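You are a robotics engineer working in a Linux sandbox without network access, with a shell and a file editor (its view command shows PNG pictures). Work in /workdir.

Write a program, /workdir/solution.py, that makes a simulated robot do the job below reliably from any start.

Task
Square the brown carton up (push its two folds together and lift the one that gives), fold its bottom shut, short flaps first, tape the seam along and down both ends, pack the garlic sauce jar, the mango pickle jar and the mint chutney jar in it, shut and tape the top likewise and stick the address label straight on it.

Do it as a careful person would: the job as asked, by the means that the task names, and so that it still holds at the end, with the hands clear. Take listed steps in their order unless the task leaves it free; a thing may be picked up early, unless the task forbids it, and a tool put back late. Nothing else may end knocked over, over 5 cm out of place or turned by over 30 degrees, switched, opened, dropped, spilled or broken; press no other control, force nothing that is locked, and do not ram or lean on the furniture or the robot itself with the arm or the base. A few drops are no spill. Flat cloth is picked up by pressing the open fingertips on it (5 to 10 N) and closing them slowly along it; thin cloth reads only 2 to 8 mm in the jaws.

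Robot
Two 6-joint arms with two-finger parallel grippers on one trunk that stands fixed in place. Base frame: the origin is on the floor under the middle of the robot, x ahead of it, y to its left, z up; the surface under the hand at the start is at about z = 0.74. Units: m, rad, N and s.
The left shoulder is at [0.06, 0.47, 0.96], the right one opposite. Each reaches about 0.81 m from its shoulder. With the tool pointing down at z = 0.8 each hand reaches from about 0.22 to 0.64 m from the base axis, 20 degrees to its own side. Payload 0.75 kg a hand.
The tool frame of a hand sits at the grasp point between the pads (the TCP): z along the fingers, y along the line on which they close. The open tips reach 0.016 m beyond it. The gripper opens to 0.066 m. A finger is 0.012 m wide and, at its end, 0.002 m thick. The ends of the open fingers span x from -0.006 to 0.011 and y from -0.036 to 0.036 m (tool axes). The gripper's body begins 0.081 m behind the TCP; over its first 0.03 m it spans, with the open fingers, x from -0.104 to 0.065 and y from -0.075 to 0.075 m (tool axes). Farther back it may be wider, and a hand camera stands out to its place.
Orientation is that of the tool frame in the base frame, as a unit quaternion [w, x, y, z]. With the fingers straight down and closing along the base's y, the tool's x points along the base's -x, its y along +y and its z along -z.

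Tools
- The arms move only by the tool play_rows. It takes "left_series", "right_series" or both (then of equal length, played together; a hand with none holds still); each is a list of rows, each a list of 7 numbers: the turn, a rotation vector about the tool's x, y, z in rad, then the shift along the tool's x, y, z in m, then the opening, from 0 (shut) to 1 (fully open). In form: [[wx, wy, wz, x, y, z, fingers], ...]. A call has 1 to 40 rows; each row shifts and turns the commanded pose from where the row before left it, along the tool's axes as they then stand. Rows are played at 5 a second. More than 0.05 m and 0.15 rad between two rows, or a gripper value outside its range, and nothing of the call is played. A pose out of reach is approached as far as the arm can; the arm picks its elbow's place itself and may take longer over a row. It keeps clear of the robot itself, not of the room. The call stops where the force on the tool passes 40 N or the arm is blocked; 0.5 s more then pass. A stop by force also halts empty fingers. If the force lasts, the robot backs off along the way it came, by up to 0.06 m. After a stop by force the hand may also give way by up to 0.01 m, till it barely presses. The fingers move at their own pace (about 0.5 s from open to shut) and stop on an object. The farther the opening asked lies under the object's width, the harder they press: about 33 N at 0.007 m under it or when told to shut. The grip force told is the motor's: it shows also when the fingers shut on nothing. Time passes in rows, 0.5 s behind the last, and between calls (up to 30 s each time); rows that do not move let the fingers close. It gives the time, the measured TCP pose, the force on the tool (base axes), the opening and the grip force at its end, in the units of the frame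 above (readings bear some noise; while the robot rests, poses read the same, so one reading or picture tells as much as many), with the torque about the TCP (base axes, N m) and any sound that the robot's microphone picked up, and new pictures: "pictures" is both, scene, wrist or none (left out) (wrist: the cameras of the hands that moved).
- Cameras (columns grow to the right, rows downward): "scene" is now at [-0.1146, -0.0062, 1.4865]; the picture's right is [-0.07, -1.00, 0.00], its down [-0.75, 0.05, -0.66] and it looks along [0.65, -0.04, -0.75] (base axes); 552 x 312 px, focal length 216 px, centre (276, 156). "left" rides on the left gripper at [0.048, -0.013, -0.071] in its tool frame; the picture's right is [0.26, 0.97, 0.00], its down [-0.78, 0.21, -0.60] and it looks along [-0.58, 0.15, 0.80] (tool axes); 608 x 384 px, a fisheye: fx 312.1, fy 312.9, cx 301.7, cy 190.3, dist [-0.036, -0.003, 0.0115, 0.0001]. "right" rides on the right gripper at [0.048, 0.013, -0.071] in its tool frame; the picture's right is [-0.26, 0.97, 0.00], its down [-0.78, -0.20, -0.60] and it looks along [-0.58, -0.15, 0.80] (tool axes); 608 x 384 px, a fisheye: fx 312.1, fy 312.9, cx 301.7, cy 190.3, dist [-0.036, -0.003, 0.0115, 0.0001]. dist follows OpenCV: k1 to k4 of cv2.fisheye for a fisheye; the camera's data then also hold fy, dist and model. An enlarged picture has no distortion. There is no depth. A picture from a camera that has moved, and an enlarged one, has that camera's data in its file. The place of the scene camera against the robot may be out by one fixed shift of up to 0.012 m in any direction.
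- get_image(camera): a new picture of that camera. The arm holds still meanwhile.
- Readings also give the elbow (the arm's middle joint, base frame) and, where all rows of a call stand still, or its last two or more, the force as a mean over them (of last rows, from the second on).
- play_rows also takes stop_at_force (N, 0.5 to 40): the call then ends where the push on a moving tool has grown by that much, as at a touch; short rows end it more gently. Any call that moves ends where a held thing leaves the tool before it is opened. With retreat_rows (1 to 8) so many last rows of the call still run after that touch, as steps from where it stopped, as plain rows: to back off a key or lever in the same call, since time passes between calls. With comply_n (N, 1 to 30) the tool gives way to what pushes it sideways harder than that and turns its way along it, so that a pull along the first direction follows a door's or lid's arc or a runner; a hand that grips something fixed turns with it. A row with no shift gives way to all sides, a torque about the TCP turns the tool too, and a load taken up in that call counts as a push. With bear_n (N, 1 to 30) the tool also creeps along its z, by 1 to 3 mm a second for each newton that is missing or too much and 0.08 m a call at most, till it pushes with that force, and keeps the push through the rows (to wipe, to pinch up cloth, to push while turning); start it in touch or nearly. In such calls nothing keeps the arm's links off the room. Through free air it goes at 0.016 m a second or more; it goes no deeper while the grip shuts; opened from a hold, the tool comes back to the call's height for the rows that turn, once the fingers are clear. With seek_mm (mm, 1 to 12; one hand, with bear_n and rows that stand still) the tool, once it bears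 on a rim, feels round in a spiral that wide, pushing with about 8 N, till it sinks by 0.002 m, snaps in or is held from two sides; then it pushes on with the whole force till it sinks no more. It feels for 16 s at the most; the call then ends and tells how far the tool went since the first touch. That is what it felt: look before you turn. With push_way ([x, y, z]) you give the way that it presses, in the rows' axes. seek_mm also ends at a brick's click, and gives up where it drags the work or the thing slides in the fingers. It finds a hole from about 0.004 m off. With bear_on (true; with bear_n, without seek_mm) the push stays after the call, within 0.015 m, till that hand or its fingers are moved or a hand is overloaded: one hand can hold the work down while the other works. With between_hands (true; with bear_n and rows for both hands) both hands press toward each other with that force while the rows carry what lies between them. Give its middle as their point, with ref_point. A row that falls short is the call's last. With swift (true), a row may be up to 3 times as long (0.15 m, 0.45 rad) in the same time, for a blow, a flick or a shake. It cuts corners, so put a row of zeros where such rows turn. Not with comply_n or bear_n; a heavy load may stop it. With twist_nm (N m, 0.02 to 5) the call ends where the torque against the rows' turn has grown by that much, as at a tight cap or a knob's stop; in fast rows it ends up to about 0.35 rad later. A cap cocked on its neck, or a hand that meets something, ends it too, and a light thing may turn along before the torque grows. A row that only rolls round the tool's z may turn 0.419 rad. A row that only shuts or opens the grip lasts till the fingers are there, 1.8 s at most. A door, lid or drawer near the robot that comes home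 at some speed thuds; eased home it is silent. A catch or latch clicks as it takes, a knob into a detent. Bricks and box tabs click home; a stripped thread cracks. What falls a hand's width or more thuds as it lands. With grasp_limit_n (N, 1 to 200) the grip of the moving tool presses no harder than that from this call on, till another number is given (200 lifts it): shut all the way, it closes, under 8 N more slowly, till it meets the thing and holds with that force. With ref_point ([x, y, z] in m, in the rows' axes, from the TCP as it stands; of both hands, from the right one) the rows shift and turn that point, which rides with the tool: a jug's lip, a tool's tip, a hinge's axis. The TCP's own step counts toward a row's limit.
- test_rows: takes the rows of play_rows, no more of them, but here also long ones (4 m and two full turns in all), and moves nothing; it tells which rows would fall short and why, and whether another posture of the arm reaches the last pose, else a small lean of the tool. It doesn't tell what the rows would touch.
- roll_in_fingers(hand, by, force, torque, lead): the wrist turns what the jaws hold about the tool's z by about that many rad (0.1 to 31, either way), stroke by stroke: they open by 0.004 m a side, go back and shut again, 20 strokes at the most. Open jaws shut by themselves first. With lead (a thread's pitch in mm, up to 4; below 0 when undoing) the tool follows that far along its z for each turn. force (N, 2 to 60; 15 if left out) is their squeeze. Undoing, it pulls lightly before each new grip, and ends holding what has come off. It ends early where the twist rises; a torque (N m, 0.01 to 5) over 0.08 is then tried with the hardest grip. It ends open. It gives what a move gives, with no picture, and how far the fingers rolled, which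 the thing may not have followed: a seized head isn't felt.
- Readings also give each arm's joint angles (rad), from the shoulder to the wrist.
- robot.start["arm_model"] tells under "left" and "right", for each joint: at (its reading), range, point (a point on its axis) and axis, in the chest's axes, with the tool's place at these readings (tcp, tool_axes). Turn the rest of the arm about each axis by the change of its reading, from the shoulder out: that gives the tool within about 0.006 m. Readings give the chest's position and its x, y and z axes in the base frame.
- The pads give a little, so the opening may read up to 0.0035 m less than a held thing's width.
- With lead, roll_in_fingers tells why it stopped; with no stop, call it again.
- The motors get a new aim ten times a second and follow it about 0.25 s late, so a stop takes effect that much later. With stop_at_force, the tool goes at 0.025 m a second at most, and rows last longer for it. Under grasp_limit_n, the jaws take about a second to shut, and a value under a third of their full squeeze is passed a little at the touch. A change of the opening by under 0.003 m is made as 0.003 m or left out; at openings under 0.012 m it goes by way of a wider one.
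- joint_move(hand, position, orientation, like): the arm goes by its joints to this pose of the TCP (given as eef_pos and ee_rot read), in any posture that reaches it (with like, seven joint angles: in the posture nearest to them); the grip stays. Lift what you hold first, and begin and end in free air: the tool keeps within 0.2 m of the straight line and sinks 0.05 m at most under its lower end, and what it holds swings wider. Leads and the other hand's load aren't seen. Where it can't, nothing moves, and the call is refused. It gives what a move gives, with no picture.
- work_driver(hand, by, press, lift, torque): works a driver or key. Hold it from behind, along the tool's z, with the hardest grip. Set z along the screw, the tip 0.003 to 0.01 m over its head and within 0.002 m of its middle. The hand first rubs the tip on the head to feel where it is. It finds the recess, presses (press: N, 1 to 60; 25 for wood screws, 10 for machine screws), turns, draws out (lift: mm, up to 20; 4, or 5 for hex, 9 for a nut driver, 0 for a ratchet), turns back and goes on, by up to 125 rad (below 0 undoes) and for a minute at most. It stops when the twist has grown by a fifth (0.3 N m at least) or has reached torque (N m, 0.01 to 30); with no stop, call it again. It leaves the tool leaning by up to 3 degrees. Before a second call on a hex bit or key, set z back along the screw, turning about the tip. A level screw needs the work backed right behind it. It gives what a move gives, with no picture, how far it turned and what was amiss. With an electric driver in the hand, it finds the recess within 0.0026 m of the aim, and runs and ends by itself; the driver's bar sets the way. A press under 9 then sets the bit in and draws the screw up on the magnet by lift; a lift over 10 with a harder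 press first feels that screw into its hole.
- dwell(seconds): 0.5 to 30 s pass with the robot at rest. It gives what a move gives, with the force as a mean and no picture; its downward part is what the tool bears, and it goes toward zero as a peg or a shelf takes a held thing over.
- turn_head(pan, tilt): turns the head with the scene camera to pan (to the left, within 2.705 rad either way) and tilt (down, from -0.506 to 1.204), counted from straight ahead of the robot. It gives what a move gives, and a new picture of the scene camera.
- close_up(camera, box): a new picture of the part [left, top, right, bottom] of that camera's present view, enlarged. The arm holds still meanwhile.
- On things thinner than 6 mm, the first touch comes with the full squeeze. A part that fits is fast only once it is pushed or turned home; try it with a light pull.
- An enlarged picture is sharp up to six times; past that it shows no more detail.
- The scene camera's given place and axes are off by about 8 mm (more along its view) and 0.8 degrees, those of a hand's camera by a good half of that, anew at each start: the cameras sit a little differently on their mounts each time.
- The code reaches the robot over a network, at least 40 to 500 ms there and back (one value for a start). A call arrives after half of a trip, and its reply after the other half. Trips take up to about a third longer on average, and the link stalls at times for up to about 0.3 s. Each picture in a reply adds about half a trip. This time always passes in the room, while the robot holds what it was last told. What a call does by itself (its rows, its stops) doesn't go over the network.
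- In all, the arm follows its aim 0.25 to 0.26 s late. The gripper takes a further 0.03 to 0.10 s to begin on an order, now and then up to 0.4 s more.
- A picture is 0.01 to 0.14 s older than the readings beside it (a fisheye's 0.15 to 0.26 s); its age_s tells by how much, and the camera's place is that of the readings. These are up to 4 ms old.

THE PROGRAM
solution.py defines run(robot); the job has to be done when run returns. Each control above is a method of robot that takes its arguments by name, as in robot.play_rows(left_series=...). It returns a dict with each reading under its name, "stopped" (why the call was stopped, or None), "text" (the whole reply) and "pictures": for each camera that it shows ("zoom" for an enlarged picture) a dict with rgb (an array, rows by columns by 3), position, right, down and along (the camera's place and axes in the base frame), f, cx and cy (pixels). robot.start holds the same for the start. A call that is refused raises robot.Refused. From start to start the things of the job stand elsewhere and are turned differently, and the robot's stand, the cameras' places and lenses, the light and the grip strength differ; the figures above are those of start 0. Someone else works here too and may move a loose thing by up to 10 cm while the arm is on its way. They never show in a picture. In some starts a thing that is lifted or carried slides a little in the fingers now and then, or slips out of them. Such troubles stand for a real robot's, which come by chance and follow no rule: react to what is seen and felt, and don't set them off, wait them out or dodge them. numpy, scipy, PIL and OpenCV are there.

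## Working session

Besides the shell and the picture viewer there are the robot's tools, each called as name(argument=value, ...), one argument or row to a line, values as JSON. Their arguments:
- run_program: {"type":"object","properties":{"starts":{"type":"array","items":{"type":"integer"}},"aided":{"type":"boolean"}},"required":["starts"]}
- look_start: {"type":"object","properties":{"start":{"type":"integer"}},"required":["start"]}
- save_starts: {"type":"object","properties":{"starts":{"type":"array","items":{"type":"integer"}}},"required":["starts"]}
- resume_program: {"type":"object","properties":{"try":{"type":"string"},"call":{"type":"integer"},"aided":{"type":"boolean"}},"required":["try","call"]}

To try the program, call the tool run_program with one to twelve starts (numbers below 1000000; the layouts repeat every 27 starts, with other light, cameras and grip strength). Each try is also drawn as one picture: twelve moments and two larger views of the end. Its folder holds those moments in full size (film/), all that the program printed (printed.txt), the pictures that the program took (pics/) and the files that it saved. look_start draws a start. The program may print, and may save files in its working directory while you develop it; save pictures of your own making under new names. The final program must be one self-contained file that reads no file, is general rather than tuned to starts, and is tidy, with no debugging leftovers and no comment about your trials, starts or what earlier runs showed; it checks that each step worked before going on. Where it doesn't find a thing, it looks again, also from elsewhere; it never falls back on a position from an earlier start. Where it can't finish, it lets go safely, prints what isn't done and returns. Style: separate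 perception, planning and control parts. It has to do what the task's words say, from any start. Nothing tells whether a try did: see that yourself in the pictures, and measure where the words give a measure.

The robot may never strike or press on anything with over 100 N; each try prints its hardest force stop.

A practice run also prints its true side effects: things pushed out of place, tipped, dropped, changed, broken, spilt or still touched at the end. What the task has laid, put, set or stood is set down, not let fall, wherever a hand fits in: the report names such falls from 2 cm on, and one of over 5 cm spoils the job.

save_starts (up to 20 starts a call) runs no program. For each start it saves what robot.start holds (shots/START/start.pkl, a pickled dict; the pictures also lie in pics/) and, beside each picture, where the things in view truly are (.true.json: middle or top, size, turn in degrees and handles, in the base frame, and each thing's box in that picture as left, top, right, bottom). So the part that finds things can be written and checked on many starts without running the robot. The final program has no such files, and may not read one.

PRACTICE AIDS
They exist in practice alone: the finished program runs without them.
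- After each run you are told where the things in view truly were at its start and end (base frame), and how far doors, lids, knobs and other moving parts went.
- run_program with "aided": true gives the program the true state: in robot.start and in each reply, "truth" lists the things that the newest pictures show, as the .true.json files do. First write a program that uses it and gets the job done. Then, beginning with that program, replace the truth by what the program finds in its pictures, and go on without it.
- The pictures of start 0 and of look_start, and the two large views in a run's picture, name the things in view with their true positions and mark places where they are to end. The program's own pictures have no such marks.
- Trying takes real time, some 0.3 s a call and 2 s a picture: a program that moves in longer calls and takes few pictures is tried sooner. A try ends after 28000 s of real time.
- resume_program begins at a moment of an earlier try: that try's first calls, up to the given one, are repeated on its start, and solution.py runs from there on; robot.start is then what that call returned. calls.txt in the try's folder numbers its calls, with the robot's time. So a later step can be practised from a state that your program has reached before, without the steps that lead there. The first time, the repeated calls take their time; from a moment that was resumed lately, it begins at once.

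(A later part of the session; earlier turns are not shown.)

```bash
cd /workdir; cat tmp/v.sh; cat wrap.py | head -150; grep -n "TROUBLE\|Trouble" runs/086_start*/log.txt | cut -c1-220
```

```text
#!/bin/bash
# v.sh run start from to [grep -v pattern]
sed -n "/== $3/,/== $4/p" /workdir/runs/$1_start$2/log.txt | grep -v "> start\|> bring\|${5:-zzzz}" | sed 's/ lo\[[0-9, -]*\]//; s/z\[[^]]*\]//; s/  */ /g' | cut -c1-${W:-150}
"""Development wrapper round build/sol.py: logs, saves states (st/CALL.pkl), resumes (cfg.json), records replies for replay."""
import sys,json,pickle,time,os,traceback,functools
sys.path.insert(0,os.environ.get('SOL','/workdir/build'))
import sol
from sol import *
np.set_printoptions(precision=4,suppress=True,linewidth=190)
class G:robot=None;job=None;step=0;depth=0;out=None;save=True
def log(*a):
    r=G.robot;line='%4d %5.0f '%(r.n,r.t)+'  '*G.depth+' '.join(map(str,a))
    if G.out is None:G.out=open('log.txt','a')
    G.out.write(line+'\n');G.out.flush()
class Proxy:
    def __init__(s,robot,n=0):
        s.r=robot;s.start=robot.start;s.Refused=robot.Refused;s.n=n;s.t=0;s.truth={};s.now=[];s.note(robot.start);s.rec=None
        if G.save:s.rec=open('replies.pkl','wb');s.record('start',{},robot.start)
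    def record(s,name,kw,r):
        if s.rec:pickle.dump((s.n,name,kw,r if isinstance(r,str) else {**r,'pictures':{k:{a:b for a,b in v.items() if a!='rgb'} for k,v in (r.get('pictures') or {}).items()}}),s.rec);s.rec.flush()
    def note(s,r):
        s.t=r.get('time_s',s.t)
        if r.get('truth'):s.now=r['truth'];s.truth.update({t['name']:t for t in s.now})
    def __getattr__(s,name):
        def call(**kw):
            if s.t>getattr(G,'limit',1e9):raise Stop
            s.n+=1
            try:r=getattr(s.r,name)(**kw)
            except s.Refused as e:log('REFUSED',name,str(e)[:200]);s.record(name,kw,str(e));raise
            s.note(r);s.record(name,kw,r)
            if r.get('stopped'):log('STOPPED',r['stopped'][:200])
            h=[x for x in re.findall(r'heard: (.*)',r.get('text','')) if x!='rip']
            if h:log('heard',*h)
            return r
        return call
class Pk(pickle.Pickler):
    def persistent_id(s,o):
        if isinstance(o,Proxy):return 'robot'
        if isinstance(o,np.ndarray) and o.size>50000:return ('a',o.shape)
class Gone:pass
class Un(pickle.Unpickler):
    def find_class(s,m,n):
        try:return super().find_class(m,n)
        except AttributeError:return Gone
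    def persistent_load(s,p):return G.robot if p=='robot' else np.zeros(p[1],np.uint8)
def save():
    if G.save:
        os.makedirs('st',exist_ok=True)
        with open('st/%d.pkl'%G.robot.n,'wb') as f:Pk(f).dump((G.job,G.step,G.robot.n,G.robot.truth))
def true_carton(truth):
    L={t['name'][13:]:t for t in truth if t['name'].startswith('brown carton') and 'inside' not in t['name']}
    sq=[t['now'] if n!='back wall' else 180-t['now'] for n,t in L.items() if n in('left wall','right wall','back wall')]
    if not sq:return None
    th=np.radians(sq[0]);e=np.array([np.cos(th),-np.sin(th),0])*0.07
    mid={'':np.array([0,0.0018,0])-e,'front':np.array([0,0.0018,0])-e,'back':e-[0,0.0018,0],'left':np.array([-0.1068,0,0]),'right':np.array([0.1068,0,0])}
    M=[];P=[]
    for n,t in L.items():
        w=n.split()
        if not w or w[1]=='wall':M.append(mid[w[0] if w else '']);P.append(t['centre'])
        else:M.append(mid[w[0]]+Z*0.0505*(1 if w[1]=='top' else -1));P.append(t['pivot'])
    M=np.array(M);P=np.array(P);U,S,V=np.linalg.svd((P-P.mean(0)).T@(M-M.mean(0)));R=U@np.diag([1,1,np.linalg.det(U@V)])@V
    return pose(P.mean(0)-R@M.mean(0),R),sq[0],{''.join(w[0] for w in n.split()[:2]):round(t['now']) for n,t in L.items() if 'flap' in n and abs(t['now'])>1}
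def mm(v):return '('+' '.join('%.0f'%(x*1e3) for x in v)+')'
def desc(c):return '%s y%.1f sq%.0f %s up%s lo%s'%(mm(c.middle()),c.yaw(),c.square,'stands' if c.stands() else 'lies',[int(round(a)) for a in c.upper],[int(round(a)) for a in c.lower])
def truth_line():
    t=true_carton(G.robot.now)
    return '' if t is None else '| TRUE %s y%.1f z%s sq%.0f %s'%(mm(t[0][:3,3]),yaw_of(t[0][:3,0]),t[0][:3,2].round(2),t[1],' '.join('%s%d'%kv for kv in sorted(t[2].items())))
def thing(name):
    t=[t for t in G.robot.now if t['name']==name]
    return '| TRUE %s y%.1f tilt%g'%(mm(t[0]['centre']),t[0]['yaw'],t[0]['tilt']) if t else ''
def short(a):
    if isinstance(a,Way):return '%s:%s:%.2f'%(a.hand[0],re.sub(r'np\.\w+|\s','',str(a.note))[:40] if not isinstance(a.note,(np.ndarray,Tube)) else '',a.merit)
    if isinstance(a,Carton):return desc(a)
    if isinstance(a,Station):return [k for k,v in vars(sol).items() if v is a][0]
    if isinstance(a,np.ndarray):return mm(a[:3,3]) if a.shape==(4,4) else mm(a) if a.shape==(3,) else '.'
    if isinstance(a,(list,tuple)):return '['+' '.join(short(x) for x in a[:4])+']'
    if isinstance(a,(float,np.floating)):return '%.4g'%a
    return str(a) if isinstance(a,(str,int,bool,np.bool_,type(None))) else '.'
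def watch(cls,name,after=None,enter=False,saves=False):
    if not hasattr(cls,name):return
    f=getattr(cls,name)
    @functools.wraps(f)
    def g(s,*a,**k):
        if enter:log('>',name,*map(short,a));G.depth+=1
        t0=time.process_time()
        try:r=f(s,*a,**k)
        finally:G.depth-=enter
        dt=time.process_time()-t0
        if after:
            x=after(s,r,*a,**k)
            if x is not None:log(name,x,'[%.0fs]'%dt if dt>3 else '')
        if saves:save()
        return r
    setattr(cls,name,g)
for n in 'bring carry fold_shorts hook_longs fold_longs take_jar stand_jar take_gun lay_gun peel_label recover give_up start move_gun_aside withdraw'.split():watch(Job,n,enter=True)
watch(Table,'find_carton',lambda s,r,*a,**k:desc(s.carton)+' '+truth_line(),saves=True)
watch(Table,'carton_is_still',lambda s,r:None if r else 'NO '+truth_line())
watch(Table,'find_jar',lambda s,r,name,hand=None:'%s %s %s moved %.1f %s'%(name,hand,mm(s.jars[name]),r*1e3,thing(name)))
watch(Table,'find_gun',lambda s,r,hand=None:'%s %s y%.1f moved %.1f %s'%(hand,mm(s.gun[:3,3]),yaw_of(s.gun[:3,0]),r*1e3,thing('red tape gun')))
watch(Table,'find_label',lambda s,r,hand=None:'%s %s y%.1f moved %.1f %s'%(hand,mm(s.label[:3,3]),yaw_of(s.label[:3,0]),r*1e3,thing('address label')))
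watch(Table,'confirm_label',lambda s,r,place:'%s y%.1f %s'%(mm(place[:3,3]),yaw_of(place[:3,0]),thing('address label')))
watch(Station,'place',lambda s,r,*a:short(r))
watch(Calibration,'add',lambda s,r,name,*a:None if r else name+' not found')
watch(Job,'look_round',lambda s,r:'zero L%s R%s looks %d'%(*(np.degrees(s.arms.arm[h].zero).round(1) for h in HANDS),len(s.eyes.calibration.looks)))
watch(Job,'touch_folds',lambda s,r,tube,sq:'slack %s right z %.1f miss %.1f'%(mm(tube.slack),(s.arms.spot('right',tube.TIPS['right'])[2]-TABLE)*1e3,s.arms.miss('right')[2]*1e3))
watch(Job,'lift_fold',lambda s,r,*a:'%s below %.4f'%(r,s.below_fold))
def beta(r):return np.degrees(np.arctan2(r[0,2],-r[2,2]))
def true_grip(arms,near):
    T=arms.pose('right');TG=true_gun(G.robot.now,T@np.linalg.inv(near));return None if TG is None else np.linalg.inv(TG)@T
def gdesc(g):return 'none' if g is None else '%s beta %.1f roller-in-hand %s'%(mm(g[:3,3]),beta(g),mm(apply(np.linalg.inv(g),ROLLER)))
def roller_line(ro):
    G.robot.now=ro.arms.reading.get('truth',[]);TG=true_gun(G.robot.now,ro.arms.pose('right')@np.linalg.inv(ro.grip));tc=true_carton(G.robot.now)
    s='felt %s gap %.4f'%(mm(np.linalg.inv(ro.lid.T)[:3,:3]@ro.felt),ro.arms.gap('right'))
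    if TG is None or tc is None:return s
    R=tc[0][:3,:3]*np.sign(np.diag(tc[0][:3,:3].T@ro.lid.T[:3,:3]));p=R.T@(apply(TG,ROLLER)-tc[0][:3,3])-HALF[2]*Z
    return s+' TRUE roller %s axis %s carton %s y%.1f'%(mm(p),(R.T@TG[:3,2]).round(2),mm(tc[0][:3,3]),yaw_of(R[:,0]))
watch(Table,'find_grip',lambda s,r,g:gdesc(r)+' | TRUE '+gdesc(true_grip(s.eyes.arms,r)))
watch(Roller,'roll',lambda s,r,key,times=1:'(%.0f %.0f) x%g rips %d %s'%(key[0]*1e3,key[1]*1e3,times,r,roller_line(s)))
watch(Job,'lay_strip',lambda s,r:r,enter=True)
watch(Table,'find_tape',lambda s,r:'%s %s'%(r[0].astype(int),r[1].astype(int)))
watch(Table,'jar_stands',lambda s,r,name,foot,hand:'%s %s %s %s'%(r,name,mm(foot),thing(name)))
watch(Arms,'grasp',lambda s,r,hand,name,*a,**k:'%s %s gap %.4f miss %s'%(hand,name,s.gap(hand),mm(s.miss(hand))))
watch(Arms,'settle',lambda s,r,hand,*a,**k:None if r or (np.linalg.norm(s.miss(hand))<0.003 and 'along' not in k) else '%s FAILED miss %s'%(hand,mm(s.miss(hand))))
class Stop(BaseException):pass
_attempt=Job.attempt
def attempt(s,name,step,*a,**k):
    i=G.order=getattr(G,'order',-1)+1
    if i<G.step:return True
    if i>=G.until:raise Stop
    G.step=i;log('==',name);save();ok=_attempt(s,name,step,*a,**k);G.times.append('%d:%.0f'%(i,G.robot.t));return ok
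Job.attempt=attempt
def _print(*a):
    log('PRINT',*a);print('[%d]'%G.robot.n,*[str(x)[:110] for x in a]);G.most=getattr(G,'most',99)-1
    if G.most<0:raise Stop
sol.print=_print
def run(robot,cfg=None):
    cfg=cfg or json.load(open('/workdir/cfg.json'));G.until=cfg.get('until',99);G.times=[];G.robot=Proxy(robot);print(time.strftime('%H:%M:%S'),end=' ')
    p=robot.start.get('pictures',{}).get('zoom')
    G.most=cfg.get('troubles',5);G.limit=cfg.get('limit',1500)
    if 'resumes' in cfg:
        for c in cfg['resumes']:
            d,n=c['at'];d='/workdir/runs/'+d
            with open(d+'/replies.pkl','rb') as f:
                while True:
                    rec=pickle.load(f)
                    if rec[0]==n:break
            if abs(float([l for l in open(d+'/calls.txt') if l.split()[0]==str(n)][0].split()[1])-robot.start['time_s'])<0.06 and (p is None or np.allclose(np.r_[rec[3]['pictures']['zoom']['along'],rec[3]['pictures']['zoom']['f']],np.r_[p['along'],p['f']])):cfg={**c,'resume':'%s/st/%d.pkl'%(d,n)};G.until=cfg.get('until',99);break
        else:raise SystemError('no state')
    if cfg.get('hook'):exec(open(cfg['hook']).read(),globals())
    try:
        if cfg.get('resume'):
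            G.job,G.step,G.robot.n,G.robot.truth=Un(open(cfg['resume'],'rb')).load();G.step=cfg.get('step',G.step)
            if cfg.get('first'):exec(cfg['first'],{**globals(),'job':G.job})
runs/086_start216/log.txt:80: 220   492 PRINT Trouble in folding the bottom shut: the flaps do not stay down
runs/086_start216/log.txt:115: 272   605 PRINT Trouble in folding the bottom shut: a pose was out of reach
runs/086_start216/log.txt:118: 273   606 PRINT Trouble in folding the bottom shut: the left hand cannot reach [0.492 0.206 1.262]
runs/086_start216/log.txt:121: 274   607 PRINT Trouble in folding the bottom shut: the left hand cannot reach [0.492 0.206 1.262]
runs/086_start216/log.txt:124: 275   608 PRINT Trouble in folding the bottom shut: the left hand cannot reach [0.492 0.206 1.245]
runs/086_start217/log.txt:35: 161   304 PRINT Trouble in folding the bottom shut: a pose was out of reach
runs/086_start217/log.txt:127: 296   613 PRINT Trouble in folding the bottom shut: the flaps do not stay down
runs/086_start217/log.txt:160: 339   705 PRINT Trouble in taping the bottom: the tape gun has slipped out of the right hand
runs/086_start217/log.txt:176: 358   738   GRIP TROUBLE the tape gun is not to be seen in the hand
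runs/086_start217/log.txt:251: 501   997 PRINT Trouble in packing the jars: the mango pickle jar is not to be seen
runs/086_start217/log.txt:340: 700  1326 PRINT Trouble in folding the top shut: the carton is not to be seen as it should be
runs/086_start218/log.txt:14: 100   200 PRINT Trouble in squaring the carton up: stopped in row 4 (left hand): the force on the tool passed its limit at 40 N (the readings are from after the stop)
runs/086_start218/log.txt:26: 123   234 PRINT Trouble in squaring the carton up: stopped in row 4 (left hand): the force on the tool passed its limit at 40 N (the readings are from after the stop)
runs/086_start218/log.txt:46: 196   364 PRINT Trouble in squaring the carton up: stopped in row 4 (left hand): the force on the tool passed its limit at 40 N (the readings are from after the stop)
runs/086_start218/log.txt:143: 392   817 PRINT Trouble in folding the bottom shut: the flaps do not stay down
runs/086_start218/log.txt:171: 436   906   GRIP TROUBLE the tape gun is not to be seen in the hand
runs/086_start218/log.txt:243: 572  1201 PRINT Trouble in packing the jars: the garlic sauce jar is in the carton, but is not seen to stand
runs/086_start219/log.txt:70: 209   418   GRIP TROUBLE the tape gun is not to be seen in the hand
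runs/086_start219/log.txt:134: 317   599   GRIP TROUBLE the tape gun is not to be seen in the hand
runs/086_start219/log.txt:233: 565  1021 PRINT Trouble in packing the jars: the garlic sauce jar is not to be seen
runs/086_start219/log.txt:243: 588  1045 PRINT Trouble in packing the jars: the garlic sauce jar is not to be seen
runs/086_start219/log.txt:253: 610  1068 PRINT Trouble in packing the jars: the garlic sauce jar is not to be seen
runs/086_start219/log.txt:310: 720  1285 PRINT Trouble in folding the top shut: a pose was out of reach
runs/086_start220/log.txt:83: 240   555   GRIP TROUBLE the tape gun is not to be seen in the hand
runs/086_start220/log.txt:157: 364   823 PRINT Trouble in packing the jars: the garlic sauce jar is in the carton, but is not seen to stand
runs/086_start220/log.txt:168: 382   843 PRINT Trouble in packing the jars: the mango pickle jar is not to be seen
runs/086_start220/log.txt:179: 399   864 PRINT Trouble in packing the jars: the mango pickle jar is not to be seen
runs/086_start220/log.txt:281: 610  1319   GRIP TROUBLE the tape gun is not to be seen in the hand
runs/086_start221/log.txt:59: 191   422 PRINT Trouble in folding the bottom shut: the carton is not to be seen as it should be
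runs/086_start221/log.txt:64: 198   422 PRINT Trouble in folding the bottom shut: the tape gun is not to be seen
runs/086_start221/log.txt:69: 206   422 PRINT Trouble in folding the bottom shut: the tape gun is not to be seen
runs/086_start221/log.txt:74: 213   422 PRINT Trouble in folding the bottom shut: the tape gun is not to be seen
runs/086_start221/log.txt:79: 220   422 PRINT Trouble in folding the bottom shut: the tape gun is not to be seen
runs/086_start223/log.txt:85: 250   569   GRIP TROUBLE the tape gun is not to be seen in the hand
runs/086_start223/log.txt:131: 324   730 PRINT Trouble in turning the carton over: stopped in row 26 (left hand): the force on the tool passed its limit at 40 N (the readings are from after the stop)
runs/086_start223/log.txt:260: 553  1219 PRINT Trouble in taping the top: the tape gun has slipped out of the right hand
runs/086_start223/log.txt:273: 569  1251   GRIP TROUBLE the tape gun is not to be seen in the hand
runs/086_start225/log.txt:67: 204   402   GRIP TROUBLE the tape gun is not to be seen in the hand
runs/086_start225/log.txt:113: 274   545 PRINT Trouble in turning the carton over: the carton has not turned
runs/086_start225/log.txt:131: 310   612 PRINT Trouble in turning the carton over: the right hand has missed the carton
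runs/086_start225/log.txt:143: 326   636 PRINT Trouble in turning the carton over: the right hand has missed the carton
runs/086_start225/log.txt:150: 338   644 PRINT Trouble in turning the carton over: the carton is not to be seen as it should be
runs/086_start225/log.txt:156: 347   644 PRINT Trouble in turning the carton over: the carton is not to be seen as it should be
runs/086_start228/log.txt:77: 218   428 PRINT Trouble in folding the bottom shut: the flaps do not stay down
runs/086_start228/log.txt:98: 245   475   GRIP TROUBLE the tape gun is not to be seen in the hand
runs/086_start228/log.txt:178: 378   706 PRINT Trouble in packing the jars: the garlic sauce jar is in the carton, but is not seen to stand
runs/086_start228/log.txt:274: 571  1052   GRIP TROUBLE the tape gun is not to be seen in the hand
runs/086_start233/log.txt:58: 204   396 PRINT Trouble in folding the bottom shut: a pose was out of reach
runs/086_start233/log.txt:61: 205   397 PRINT Trouble in folding the bottom shut: the right hand cannot reach [ 0.521 -0.292  1.23 ]
runs/086_start233/log.txt:64: 206   398 PRINT Trouble in folding the bottom shut: the right hand cannot reach [ 0.521 -0.292  1.23 ]
runs/086_start233/log.txt:67: 207   399 PRINT Trouble in folding the bottom shut: the right hand cannot reach [ 0.521 -0.292  1.23 ]
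runs/086_start233/log.txt:70: 208   400 PRINT Trouble in folding the bottom shut: the right hand cannot reach [ 0.521 -0.292  1.23 ]
runs/086_start238/log.txt:94: 259   581 PRINT Trouble in folding the bottom shut: the flaps do not stay down
runs/086_start238/log.txt:133: 310   703   GRIP TROUBLE the tape gun is not to be seen in the hand
runs/086_start238/log.txt:203: 418   908   GRIP TROUBLE the tape gun is not to be seen in the hand
runs/086_start238/log.txt:244: 481  1027 PRINT Trouble in taping the bottom: the gun's roller does not run as it should
runs/086_start238/log.txt:263: 513  1094   GRIP TROUBLE the tape gun is not to be seen in the hand
runs/086_start242/log.txt:98: 272   610 PRINT Trouble in folding the bottom shut: the flaps do not stay down
runs/086_start242/log.txt:127: 309   698   GRIP TROUBLE the tape gun is not to be seen in the hand
runs/086_start242/log.txt:210: 507  1090 PRINT Trouble in packing the jars: the garlic sauce jar is in the carton, but is not seen to stand
```

```bash
cd /workdir; cat src/a_geometry.py src/c_space.py
```

```text
import functools
import itertools
import re

import cv2
import numpy as np
from scipy.optimize import least_squares
from scipy.spatial.transform import Rotation

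# ======================================================================
# Geometry
# ======================================================================

X, Y, Z = np.eye(3)
CORNERS = np.array(list(itertools.product((-1, 1), repeat=3)), float)
HANDS = ("left", "right")
OTHER = {"left": "right", "right": "left"}


class Trouble(Exception):
    """A step could not be done."""


class Halted(Trouble):
    """The arms were stopped on their way."""


class Slipped(Halted):
    """A hand has lost what it held."""


def unit(v):
    v = np.asarray(v, float)
    return v / np.linalg.norm(v)


def level(v):
    """The horizontal unit vector under v."""
    return unit([v[0], v[1], 0.0])


def rot(axis, degrees):
    return Rotation.from_rotvec(unit(axis) * np.radians(degrees)).as_matrix()


def rot_exp(v):
    return Rotation.from_rotvec(np.asarray(v, float)).as_matrix()


def rot_log(R):
    return Rotation.from_matrix(R).as_rotvec()


def heading(degrees):
    return rot(Z, degrees) @ X


def yaw_of(v):
    return float(np.degrees(np.arctan2(v[1], v[0])))


def pose(p, R):
    T = np.eye(4)
    T[:3, :3], T[:3, 3] = R, p
    return T


def axes(z, y=None, x=None):
    """Tool axes with the fingers along z, and y or x as near as can be to the one given."""
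    z = unit(z)
    if y is None:
        y = np.cross(z, x)
    y = np.asarray(y, float)
    y = unit(y - z * (y @ z))
    return np.column_stack([np.cross(y, z), y, z])


def lean(toward, degrees):
    """A finger direction that points down and, by this angle, toward a level direction."""
    t = np.radians(degrees)
    return np.asarray(toward) * np.sin(t) - Z * np.cos(t)


def put(spot, point, R):
    """The tool pose with axes R that brings a spot of the tool to a point of the room."""
    return pose(np.asarray(point) - R @ np.asarray(spot, float), R)


def apply(T, p):
    return np.asarray(p, float) @ T[:3, :3].T + T[:3, 3]


def shifted(T, d):
    return pose(T[:3, 3] + d, T[:3, :3])


def turned(T, R, about):
    return pose(about + R @ (T[:3, 3] - about), R @ T[:3, :3])


def blend(A, B, t):
    turn = rot_log(A[:3, :3].T @ B[:3, :3])
    return pose(A[:3, 3] + (B[:3, 3] - A[:3, 3]) * t, A[:3, :3] @ rot_exp(turn * t))


def apart(A, B):
    """Distance and angle between two poses."""
    return np.linalg.norm(B[:3, 3] - A[:3, 3]), np.linalg.norm(rot_log(A[:3, :3].T @ B[:3, :3]))


def alike(A, B, times=1.0):
    """Whether two poses are within a centimetre and a tenth of a radian of each other, or so many times that."""
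    distance, angle = apart(A, B)
    return distance < 0.01 * times and angle < 0.1 * times


# ======================================================================
# Arm model
# ======================================================================

SHOULDER = {"left": np.array([0.06, 0.47, 0.96]), "right": np.array([0.06, -0.47, 0.96])}
MIRROR = {"left": -1.0, "right": 1.0}
UPPER_ARM, FOREARM, HAND_LENGTH, ELBOW_SET = 0.3059, 0.300, 0.1997, np.arctan2(0.06, 0.3)
JOINT_LOW = np.array([-3.054, -1.815, 0.035, -3.054, -1.8326, -3.054])
JOINT_HIGH = np.array([3.054, 1.2217, 3.106, 3.054, 2.199, 3.054])
JOINT_STIFFNESS = np.array([300.0, 350.0, 380.0, 90.0, 90.0, 15.0])
JAW = 0.066
TIP = 0.016


def _rz(a):
    c, s = np.cos(a), np.sin(a)
    return np.array([[c, -s, 0], [s, c, 0], [0, 0, 1]])


def _ry(a):
    c, s = np.cos(a), np.sin(a)
    return np.array([[c, 0, s], [0, 1, 0], [-s, 0, c]])


def links(hand, q):
    """Elbow, wrist and tool pose at the joint angles q."""
    m = MIRROR[hand]
    waist = _rz(m * q[0])
    elbow = SHOULDER[hand] + waist @ _ry(q[1] + ELBOW_SET)[:, 2] * UPPER_ARM
    fore = waist @ _ry(q[1] + q[2])
    wrist = elbow + fore[:, 2] * FOREARM
    R = fore @ _rz(m * q[3]) @ _ry(q[4]) @ _rz(m * q[5])
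    return elbow, wrist, pose(wrist + R[:, 2] * HAND_LENGTH, R)


def forward(hand, q):
    return links(hand, q)[2]


def postures(hand, T):
    """The joint angles that reach a pose: wrist bent forward first, then backward."""
    m = MIRROR[hand]
    d = T[:3, 3] - T[:3, 2] * HAND_LENGTH - SHOULDER[hand]
    reach = np.linalg.norm(d)
    if not 0.12 < reach < UPPER_ARM + FOREARM - 0.002:
        return []
    waist, pitch = np.arctan2(d[1], d[0]), np.arctan2(np.hypot(d[0], d[1]), d[2])
    upper = pitch - np.arccos((UPPER_ARM**2 + reach**2 - FOREARM**2) / (2 * UPPER_ARM * reach))
    fore = pitch + np.arccos((FOREARM**2 + reach**2 - UPPER_ARM**2) / (2 * FOREARM * reach))
    M = (_rz(waist) @ _ry(fore)).T @ T[:3, :3]
    return [np.array([m * waist, upper - ELBOW_SET, fore - upper + ELBOW_SET,
                      m * np.arctan2(s * M[1, 2], s * M[0, 2]), s * np.arccos(np.clip(M[2, 2], -1, 1)),
                      m * np.arctan2(s * M[2, 1], -s * M[2, 0])]) for s in (1, -1)]


def inverse(hand, T, near):
    """The joint angles for a pose that follow on from the angles near, or None."""
    found = postures(hand, T)
    for q in found:
        q[[3, 5]] += 2 * np.pi * np.round((near - q)[[3, 5]] / (2 * np.pi))
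    return min(found, key=lambda q: np.abs(q - near).sum(), default=None)


def drawn_in(hand, T, most=0.02):
    """A pose that is just out of reach, drawn toward the shoulder till it is in reach."""
    d = T[:3, 3] - T[:3, 2] * HAND_LENGTH - SHOULDER[hand]
    return shifted(T, -unit(d) * np.clip(np.linalg.norm(d) - (UPPER_ARM + FOREARM - 0.003), 0, most))


def within_limits(q, margin=0.09):
    return q is not None and (q > JOINT_LOW + margin).all() and (q < JOINT_HIGH - margin).all()


def joint_lag(hand, q):
    """How far the soft joints rest from their command: the sag, and half the friction band."""
    m = MIRROR[hand]
    elbow, wrist, T = links(hand, q)
    out = _rz(m * q[0])[:, 0]
    upper, fore, tool = (elbow - SHOULDER[hand]) @ out, (wrist - elbow) @ out, T[:3, 2] @ out
    frame = _rz(m * q[0]) @ _ry(q[1] + q[2])
    weight = np.cross(T[:3, 2], -Z)
    sag = [0.0, 2 + 66 * upper + 42 * fore + 4 * tool, 4.0,
           6 * m * weight @ frame[:, 2], 6 * weight @ (frame @ _rz(m * q[3]))[:, 1], 0.0]
    band = [3.0, 10.4 + 28 * upper + 15.7 * fore, 7.5, 3.3, 4.6, 3.4]
    return np.array(sag) * 1e-3, np.array(band) * 1e-3


def jacobian(hand, q, spot=(0, 0, 0)):
    """How a spot of the tool shifts (first three rows) and the tool turns with each joint."""
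    T, columns = forward(hand, q), []
    for d in np.eye(6) * 1e-5:
        U = forward(hand, q + d)
        columns.append(np.r_[apply(U, spot) - apply(T, spot), rot_log(U[:3, :3] @ T[:3, :3].T)])
    return np.column_stack(columns) / 1e-5
from a_geometry import *

# ======================================================================
# Planning: free space
# ======================================================================

TABLE = 0.74
HOME = {"left": pose([0.25, 0.42, 1.08], axes(lean(X, 10), x=-X)), "right": pose([0.25, -0.42, 1.08], axes(lean(X, 10), x=-X))}


class Block:
    """A box that the arms keep clear of."""

    def __init__(self, T, size):
        self.T, self.half = T, np.asarray(size, float) / 2

    def distance(self, points):
        d = np.abs((points - self.T[:3, 3]) @ self.T[:3, :3]) - self.half
        return np.linalg.norm(np.maximum(d, 0), axis=1) + np.minimum(d.max(axis=1), 0)


class Post(Block):
    """An upright cylinder that the arms keep clear of."""

    def __init__(self, foot, radius, height):
        super().__init__(pose(foot + Z * height / 2, np.eye(3)), [2 * radius, 2 * radius, height])

    def distance(self, points):
        p = points - self.T[:3, 3]
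        d = np.column_stack([np.hypot(p[:, 0], p[:, 1]), np.abs(p[:, 2])]) - self.half[1:]
        return np.linalg.norm(np.maximum(d, 0), axis=1) + np.minimum(d.max(axis=1), 0)


def standing(middle, yaw, size):
    """A block that stands on the table."""
    return Block(pose([middle[0], middle[1], TABLE + size[2] / 2], rot(Z, yaw)), size)


PLATFORM = Block(pose([-0.125, 0, 0.7], np.eye(3)), [0.6, 1.24, 0.28])
TABLE_TOP = Block(pose([0.7, 0, TABLE - 0.1], np.eye(3)), [1.1, 3.0, 0.2])

FINGER_BALLS = np.array([[0.0, 0.001, 0.010, 0.006], [0.0, 0.005, -0.006, 0.011], [0.0, 0.017, -0.064, 0.016]]
                        + [[s * x, y, z, 0.012] for s in (-1, 1) for x, y, z in ((0.009, 0.012, -0.027), (0.016, 0.017, -0.05))])
HAND_BALLS = np.array([[0, y, -0.088, 0.02] for y in (-0.04, -0.013, 0.013, 0.04)]
                      + [[x, y, -0.087, 0.013] for x in (-0.009, 0.009) for y in (-0.064, 0.064)]
                      + [[0.052, y, -0.081, 0.013] for y in (-0.013, 0.013)]
                      + [[x, y, z, 0.015] for x, z in ((-0.094, -0.11), (-0.075, -0.121)) for y in (-0.009, 0.009)]
                      + [[-0.045, 0, -0.128, 0.016], [-0.005, 0, -0.118, 0.028], [0, 0, -0.16, 0.032], [0, 0, -0.2, 0.04]])
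FINGERS = 2 * len(FINGER_BALLS)


def hand_balls(T, opening, load=None):
    """Balls (x, y, z, radius) that fill a hand at this pose, the fingers first, and what it holds."""
    finger = FINGER_BALLS + [0, opening * JAW / 2, 0, 0]
    balls = np.vstack([finger, finger * [1, -1, 1, 1], HAND_BALLS] + ([] if load is None else [load]))
    return np.column_stack([apply(T, balls[:, :3]), balls[:, 3]])


def arm_balls(hand, q, opening, load=None):
    elbow, wrist, T = links(hand, q)
    t = np.linspace(0, 1, 7)[:, None]
    line = np.vstack([wrist + t[1:] * (elbow - wrist), elbow + t[1:5] * (SHOULDER[hand] - elbow)])
    return np.vstack([hand_balls(T, opening, load), np.column_stack([line, np.full(len(line), 0.038)])])


def room_gap(balls, blocks):
    return min((float((b.distance(balls[:, :3]) - balls[:, 3]).min()) for b in blocks), default=1.0)


def ball_gap(a, b):
    return float((np.linalg.norm(a[:, None, :3] - b[:, :3], axis=2) - a[:, 3:] - b[:, 3]).min())


def own_gap(hand, balls):
    """How far a hand and its load are from the platform and from the foot and upper part of their own arm."""
    foot = np.array([[*(SHOULDER[hand] - k * Z), r] for k, r in ((0, 0.06), (0.07, 0.08))])
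    return min(room_gap(balls, [PLATFORM]), ball_gap(balls[:-10], np.vstack([foot, balls[-3:]])))


def ease(hand, q):
    """How far a posture is from the arm's limits, in rad: joint ends, full stretch and a straight wrist."""
    return min((q - JOINT_LOW).min(), (JOINT_HIGH - q).min(), (q[2] - 0.42) * 0.7, abs(q[4]) * 0.7)


def joint_paths(hand, poses):
    """The unbroken joint paths through a list of poses, one for each way of the wrist."""
    found = []
    for q in postures(hand, poses[0]):
        path = [q]
        for T in poses[1:]:
            q = inverse(hand, T, path[-1])
            if q is None or np.abs(q - path[-1]).max() > 1.2:
                break
            path.append(q)
        if len(path) == len(poses) and all(within_limits(q) for q in path):
            found.append(path)
    return found


def between(a, b, step=0.08):
    n = int(np.abs((b - a) * [1.5, 1.5, 1, 0.6, 0.6, 0.4]).max() / step) + 2
    return [a + (b - a) * t for t in np.linspace(0, 1, n)]


def find_route(start, goal, gap, wanted=0.03):
    """Joint angles to pass on the way to a goal so that gap(q) stays near what is wanted or what the ends allow."""
    ends = [(q, min(gap(q), wanted)) for q in (start, goal)]

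    def free(a, b):
        for q in between(a, b):
            needed = min(wanted, *(g + 0.03 * np.abs(q - e).max() for e, g in ends)) - 0.004
            if gap(q) < needed:
                return False
        return True

    if free(start, goal):
        return [goal]
    rng = np.random.default_rng(0)
    trees = [[[start]], [[goal]]]
    for turn in range(600):
        grown, other = trees[turn % 2], trees[1 - turn % 2]
        mix = rng.uniform()
        q = start * mix + goal * (1 - mix) + [0, -0.3, -0.1, 0, 0, 0] + rng.normal(size=6) * (0.2 + turn / 600)
        q = np.clip(q, JOINT_LOW + 0.1, JOINT_HIGH - 0.1)
        branch = min(grown, key=lambda b: np.abs(b[-1] - q).sum() + 0.5 * len(b))
        if gap(q) < wanted or not free(branch[-1], q):
            continue
        grown.append(branch + [q])
        for rest in sorted(other, key=lambda b: np.abs(b[-1] - q).sum() + 0.5 * len(b))[:2]:
            if free(q, rest[-1]):
                route = grown[-1] + rest[::-1]
                return (route if turn % 2 == 0 else route[::-1])[1:]
    raise Trouble("there is no free way for the arm")
```

```bash
cd /workdir; cat tmp/h_hook.py; grep -h -n "find_grip\|GRIP" runs/086_start*/log.txt | sed 's/  */ /g' | cut -c1-200
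```

```text
def traced(name):
    f=getattr(Job,name)
    def g(s,*a,**k):
        G.lid=getattr(G,'lid',0)+1
        try:return f(s,*a,**k)
        finally:G.lid-=1
    setattr(Job,name,g)
for n in ('hook_longs','fold_longs'):traced(n)
watch(Arms,'follow',lambda s,r,*a,**k:lidline(s) if getattr(G,'lid',0) and (k.get('left') is not None and k.get('right') is not None) else None)
_fg=Table.find_grip
def fg(s,g):
    try:r=_fg(s,g)
    except Trouble as e:log('GRIP TROUBLE',e);r=None
    t=true_grip(s.eyes.arms,g)
    if t is not None and (r is None or abs(beta(r)-beta(t))>3):
        log('GRIP OVERRIDDEN',gdesc(t));return drooped(g,beta(t)-beta(g))
    return r if r is not None else drooped(g,7)
Table.find_grip=fg
176: 358 738 GRIP TROUBLE the tape gun is not to be seen in the hand
177: 358 738 GRIP OVERRIDDEN (-45 -20 -3) beta 38.2 roller-in-hand (149 29 113)
171: 436 906 GRIP TROUBLE the tape gun is not to be seen in the hand
172: 436 906 GRIP OVERRIDDEN (-42 -21 -2) beta 35.0 roller-in-hand (151 31 103)
70: 209 418 GRIP TROUBLE the tape gun is not to be seen in the hand
71: 209 418 GRIP OVERRIDDEN (-36 -16 -10) beta 38.4 roller-in-hand (145 34 102)
134: 317 599 GRIP TROUBLE the tape gun is not to be seen in the hand
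135: 317 599 GRIP OVERRIDDEN (-38 -17 -12) beta 36.5 roller-in-hand (151 34 97)
83: 240 555 GRIP TROUBLE the tape gun is not to be seen in the hand
84: 240 555 GRIP OVERRIDDEN (-41 -18 -9) beta 48.5 roller-in-hand (127 34 131)
281: 610 1319 GRIP TROUBLE the tape gun is not to be seen in the hand
282: 610 1319 GRIP OVERRIDDEN (-47 -17 -10) beta 47.7 roller-in-hand (135 33 132)
85: 250 569 GRIP TROUBLE the tape gun is not to be seen in the hand
86: 250 569 GRIP OVERRIDDEN (-47 -22 -2) beta 35.7 roller-in-hand (155 28 108)
273: 569 1251 GRIP TROUBLE the tape gun is not to be seen in the hand
274: 569 1251 GRIP OVERRIDDEN (-42 -23 -1) beta 42.0 roller-in-hand (138 27 122)
67: 204 402 GRIP TROUBLE the tape gun is not to be seen in the hand
68: 204 402 GRIP OVERRIDDEN (-40 -18 -19) beta 39.0 roller-in-hand (152 35 99)
98: 245 475 GRIP TROUBLE the tape gun is not to be seen in the hand
99: 245 475 GRIP OVERRIDDEN (-39 -15 -3) beta 42.6 roller-in-hand (135 33 120)
274: 571 1052 GRIP TROUBLE the tape gun is not to be seen in the hand
275: 571 1052 GRIP OVERRIDDEN (-53 -15 -9) beta 44.2 roller-in-hand (146 35 129)
133: 310 703 GRIP TROUBLE the tape gun is not to be seen in the hand
134: 310 703 GRIP OVERRIDDEN (-40 -19 -12) beta 49.3 roller-in-hand (128 31 129)
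203: 418 908 GRIP TROUBLE the tape gun is not to be seen in the hand
204: 418 908 GRIP OVERRIDDEN (-40 -22 -11) beta 37.1 roller-in-hand (151 29 100)
263: 513 1094 GRIP TROUBLE the tape gun is not to be seen in the hand
264: 513 1094 GRIP OVERRIDDEN (-44 -21 -13) beta 43.3 roller-in-hand (144 31 117)
127: 309 698 GRIP TROUBLE the tape gun is not to be seen in the hand
128: 309 698 GRIP OVERRIDDEN (-39 -8 -5) beta 38.7 roller-in-hand (145 39 109)
```

```bash
cd /workdir; grep -n "def \|^class " src/e_see.py; sed -n '/^def fit_grip/,$p' src/e_see.py | head -120
```

```text
12:def camera_pose(picture):
17:def log_colours(picture):
21:def table_tint(pictures):
30:class View:
33:    def __init__(self, picture, T, table):
44:    def like(self, tint, within):
48:    def red(self):
51:    def white(self, share=0.7):
57:    def _bend(self, t):
61:    def project(self, points, T=None):
70:    def rays(self, pixels):
80:    def on_level(self, pixels, height):
84:    def inside(self, pixels, margin=2):
87:    def sample(self, image, pixels):
92:    def scale(self, point):
101:def placed(poses, owner, points):
105:def first_hit(origin, rays, poses, halves):
114:class Boxes:
117:    def __init__(self, halves, step=0.007):
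129:    def edges(self, view, poses, which=slice(None)):
136:    def outline(self, view, poses):
140:        def solid(k, which):
152:class Hull:
155:    def __init__(self, corners):
158:    def outline(self, view, poses):
175:def brick(middle, size):
179:def rounded(middle, size, radius):
184:def drum(middle, radius, low, high):
189:class Sight:
192:    def __init__(self, view, shape, mask, dark_hides=True):
196:    def match(self, poses, reach):
217:    def errors(self, poses, camera):
222:def gauss_newton(misfit, x, rounds=3):
233:class Fit:
236:    def __init__(self, sights, build, count, reaches):
237:        def misfit(x, spread=1.0):
253:def nudged(T, x):
258:def slid(T, x):
263:def narrowing(view, point, distance):
268:def fit_on_level(sights, T, off=0.012):
275:def silhouette(view, pieces, T, shrink=1.0):
284:def search(view, mask, pieces, T, turns, within=1.0):
312:class Look:
315:    def __init__(self, name, pieces, mask, turns=True, share=0.5):
319:    def sights(self, view):
323:    def find(self, view, T, within, turn):
333:def closed(mask, size):
346:def fit_grip(view, hand, grip):
351:    def fit(droop):
352:        def build(x):
362:def find_edge(view):
369:def search_carton(view, carton, within, turns):
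375:def fit_carton(view, carton, off=0.02):
377:    def state(x):
386:def find_flaps(view, carton):
392:    def support(side, angle):
409:def match_carton(view, carton):
426:def locate_camera(view, carton, off):
436:class Calibration:
439:    def __init__(self, mounts, scene, carton=None):
443:    def zero(self, hand, x=None):
446:    def mount(self, hand, x=None):
451:    def _arm(hand, x):
454:    def camera(self, name, joints=None, x=None):
460:    def carton(self, x=None):
463:    def add(self, name, joints, view):
473:    def misses(self, x):
479:    def misfit(self, x):
482:    def drop_strays(self):
def fit_grip(view, hand, grip):
    """The hand's pose on the gun that it took with this grip and that has drooped since, and the share of the outline that is found."""
    red = view.red()
    sights = [Sight(view, Hull(GUN_ROLL), np.maximum(view.like(ORANGE, 0.35), red))] + [Sight(view, Hull(p), red) for p in GUN_LOOK.pieces]

    def fit(droop):
        def build(x):
            gun = hand @ np.linalg.inv(drooped(grip, droop + 6 * x[0]))
            return nudged(gun, x[1:] * np.repeat([0.003, 0.012], 3))[None], view.T

        return Fit(sights, build, 7, narrowing(view, hand[:3, 3], 0.012))

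    best = max(map(fit, (0, 6, 12, 18)), key=lambda f: f.matched)
    return np.linalg.inv(best.poses[0]) @ hand, best.share


def find_edge(view):
    """How far ahead the table begins."""
    xs, green = np.arange(0.15, 0.5, 0.002), view.like(GREEN_TABLE, 0.1) * (1 - view.dark)
    lines = view.sample(green, view.project(np.array([[[x, y, TABLE] for x in xs] for y in np.linspace(-0.3, 0.3, 25)])))
    return float(np.median(xs[np.cumsum(0.5 - lines, axis=1)[:, :100].argmax(axis=1)]))


def search_carton(view, carton, within, turns):
    """Where a carton of this shape fills the brown of a view best, and how well."""
    K, score = search(view, view.like(BROWN, 0.22), carton.but(K=np.eye(4)).corners(), carton.K, turns, within)
    return carton.but(K=K), score


def fit_carton(view, carton, off=0.02):
    """The carton whose outline matches the view, from one that is this far off; also the share of the outline that is found."""
    def state(x):
        flaps = dict(lower=carton.lower + 2 * x[4:8] * (min(carton.lower) < 45), upper=carton.upper + 4 * x[8:]) if len(x) > 4 else {}
        return carton.but(K=slid(carton.K, x[:3] * [0.02, 0.02, 0.2]), square=carton.square + 8 * x[3] * (carton.square != FLAT), **flaps).rested()

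    sight = Sight(view, Boxes(carton.panels()[1]), view.brown)
    fit = Fit([sight], lambda x: (state(x).panels()[0], view.T), 12 if carton.stands() else 4, narrowing(view, carton.middle(), off))
    return state(fit.x).but(lower=carton.lower), fit.share


def find_flaps(view, carton):
    """The carton with its upper flaps where the corrugation shows on their ends. Where none shows, an end is turned away or hidden."""
    grain = np.sqrt(np.maximum(cv2.cornerMinEigenVal(np.log(np.exp(view.light) + 12), 5), 0))
    ridges = np.tanh(cv2.morphologyEx(grain, cv2.MORPH_TOPHAT, np.ones((13, 13), np.uint8)) / 0.12)
    end = np.linspace([-0.9, 0, 1], [0.9, 0, 1], 30)

    def support(side, angle):
        poses, halves = carton.folded(side, angle).panels()
        points = apply(poses[8 + side], end * halves[8 + side])
        rays, others = points - view.T[:3, 3], np.arange(12) != 8 + side
        lengths, pixels = np.linalg.norm(rays, axis=1), view.project(points)
        rays /= lengths[:, None]
        seen = view.inside(pixels) & (first_hit(view.T[:3, 3], rays, poses[others], halves[others]) > lengths)
        facing = -rays @ poses[8 + side, :3, 2]
        score = (view.sample(ridges, pixels) * (facing > 0.05) - 0.35 * np.clip(facing / 0.3, 0.4 * (facing > 0.05), 1)) * seen
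        return score.mean() - 0.002 * abs(angle - expected[side])

    expected = carton.upper
    for side in (NEAR, FAR, LEFT, RIGHT) * 2:
        carton = carton.folded(side, max(np.arange(-8, 91, 2.0), key=lambda angle: support(side, angle)))
    return carton


def match_carton(view, carton):
    """The carton that matches a view, with its upper flaps if it stands, and the share of its outline that is found."""
    carton, share = fit_carton(view, carton)
    if carton.stands():
        return fit_carton(view, find_flaps(view, carton), 0.008)
    return fit_carton(view, carton.but(square=FLAT).rested(), 0.008) if carton.square < 8 else (carton, share)


# ======================================================================
# Perception: calibration
# ======================================================================

POSE_SPREAD = np.array([0.02, 0.02, 0.02, 0.05, 0.05, 0.05])
ARM_SPREAD = np.array([0.017, 0.017, 0.017, 0.05, 0.05, 0.05, 0.004, 0.004, 0.004, 0.006, 0.006, 0.006])
SCENE_SPREAD = np.array([0.009, 0.009, 0.009, 0.011, 0.011, 0.011])


def locate_camera(view, carton, off):
    """The camera's pose from the carton's outline, and the matrix that weighs errors in it; None if the outline is not found."""
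    (poses, halves), T = carton.panels(), view.T
    fit = Fit([Sight(view, Boxes(halves), view.brown)], lambda x: (poses, nudged(T, x * POSE_SPREAD)), 6, np.geomspace(off, 3.5, 7))
    if fit.share < 0.4 or fit.matched < 40:
        return None
    doubt = np.linalg.inv(fit.normal) * np.outer(POSE_SPREAD, POSE_SPREAD) + np.diag([2e-4] * 3 + [5e-4] * 3) ** 2
    return view.T, np.linalg.cholesky(np.linalg.inv(doubt)).T


class Calibration:
    """The joints' zero errors, the cameras' true places and the flat carton's, from views of that carton."""

    def __init__(self, mounts, scene, carton=None):
        self.given_mounts, self.given_scene, self.seen_carton = mounts, scene, carton
        self.looks, self.x = [], np.zeros(33)

    def zero(self, hand, x=None):
        return self._arm(hand, self.x if x is None else x)[:6]

    def mount(self, hand, x=None):
        errors = self._arm(hand, self.x if x is None else x)
        return self.given_mounts[hand] @ pose(errors[6:9], rot_exp(errors[9:]))

    @staticmethod
    def _arm(hand, x):
        return x[9:].reshape(2, 12)[HANDS.index(hand)] * ARM_SPREAD

    def camera(self, name, joints=None, x=None):
        x = self.x if x is None else x
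        if name == "scene":
            return nudged(self.given_scene, x[3:9] * SCENE_SPREAD)
        return forward(name, joints + self.zero(name, x)) @ self.mount(name, x)

    def carton(self, x=None):
        return self.seen_carton.but(K=slid(self.seen_carton.K, (self.x if x is None else x)[:3] * 0.03))

    def add(self, name, joints, view):
        """Learn from one more view. False if the carton is not found in it."""
        known = sum(look[0] == name for look in self.looks) >= 3
```

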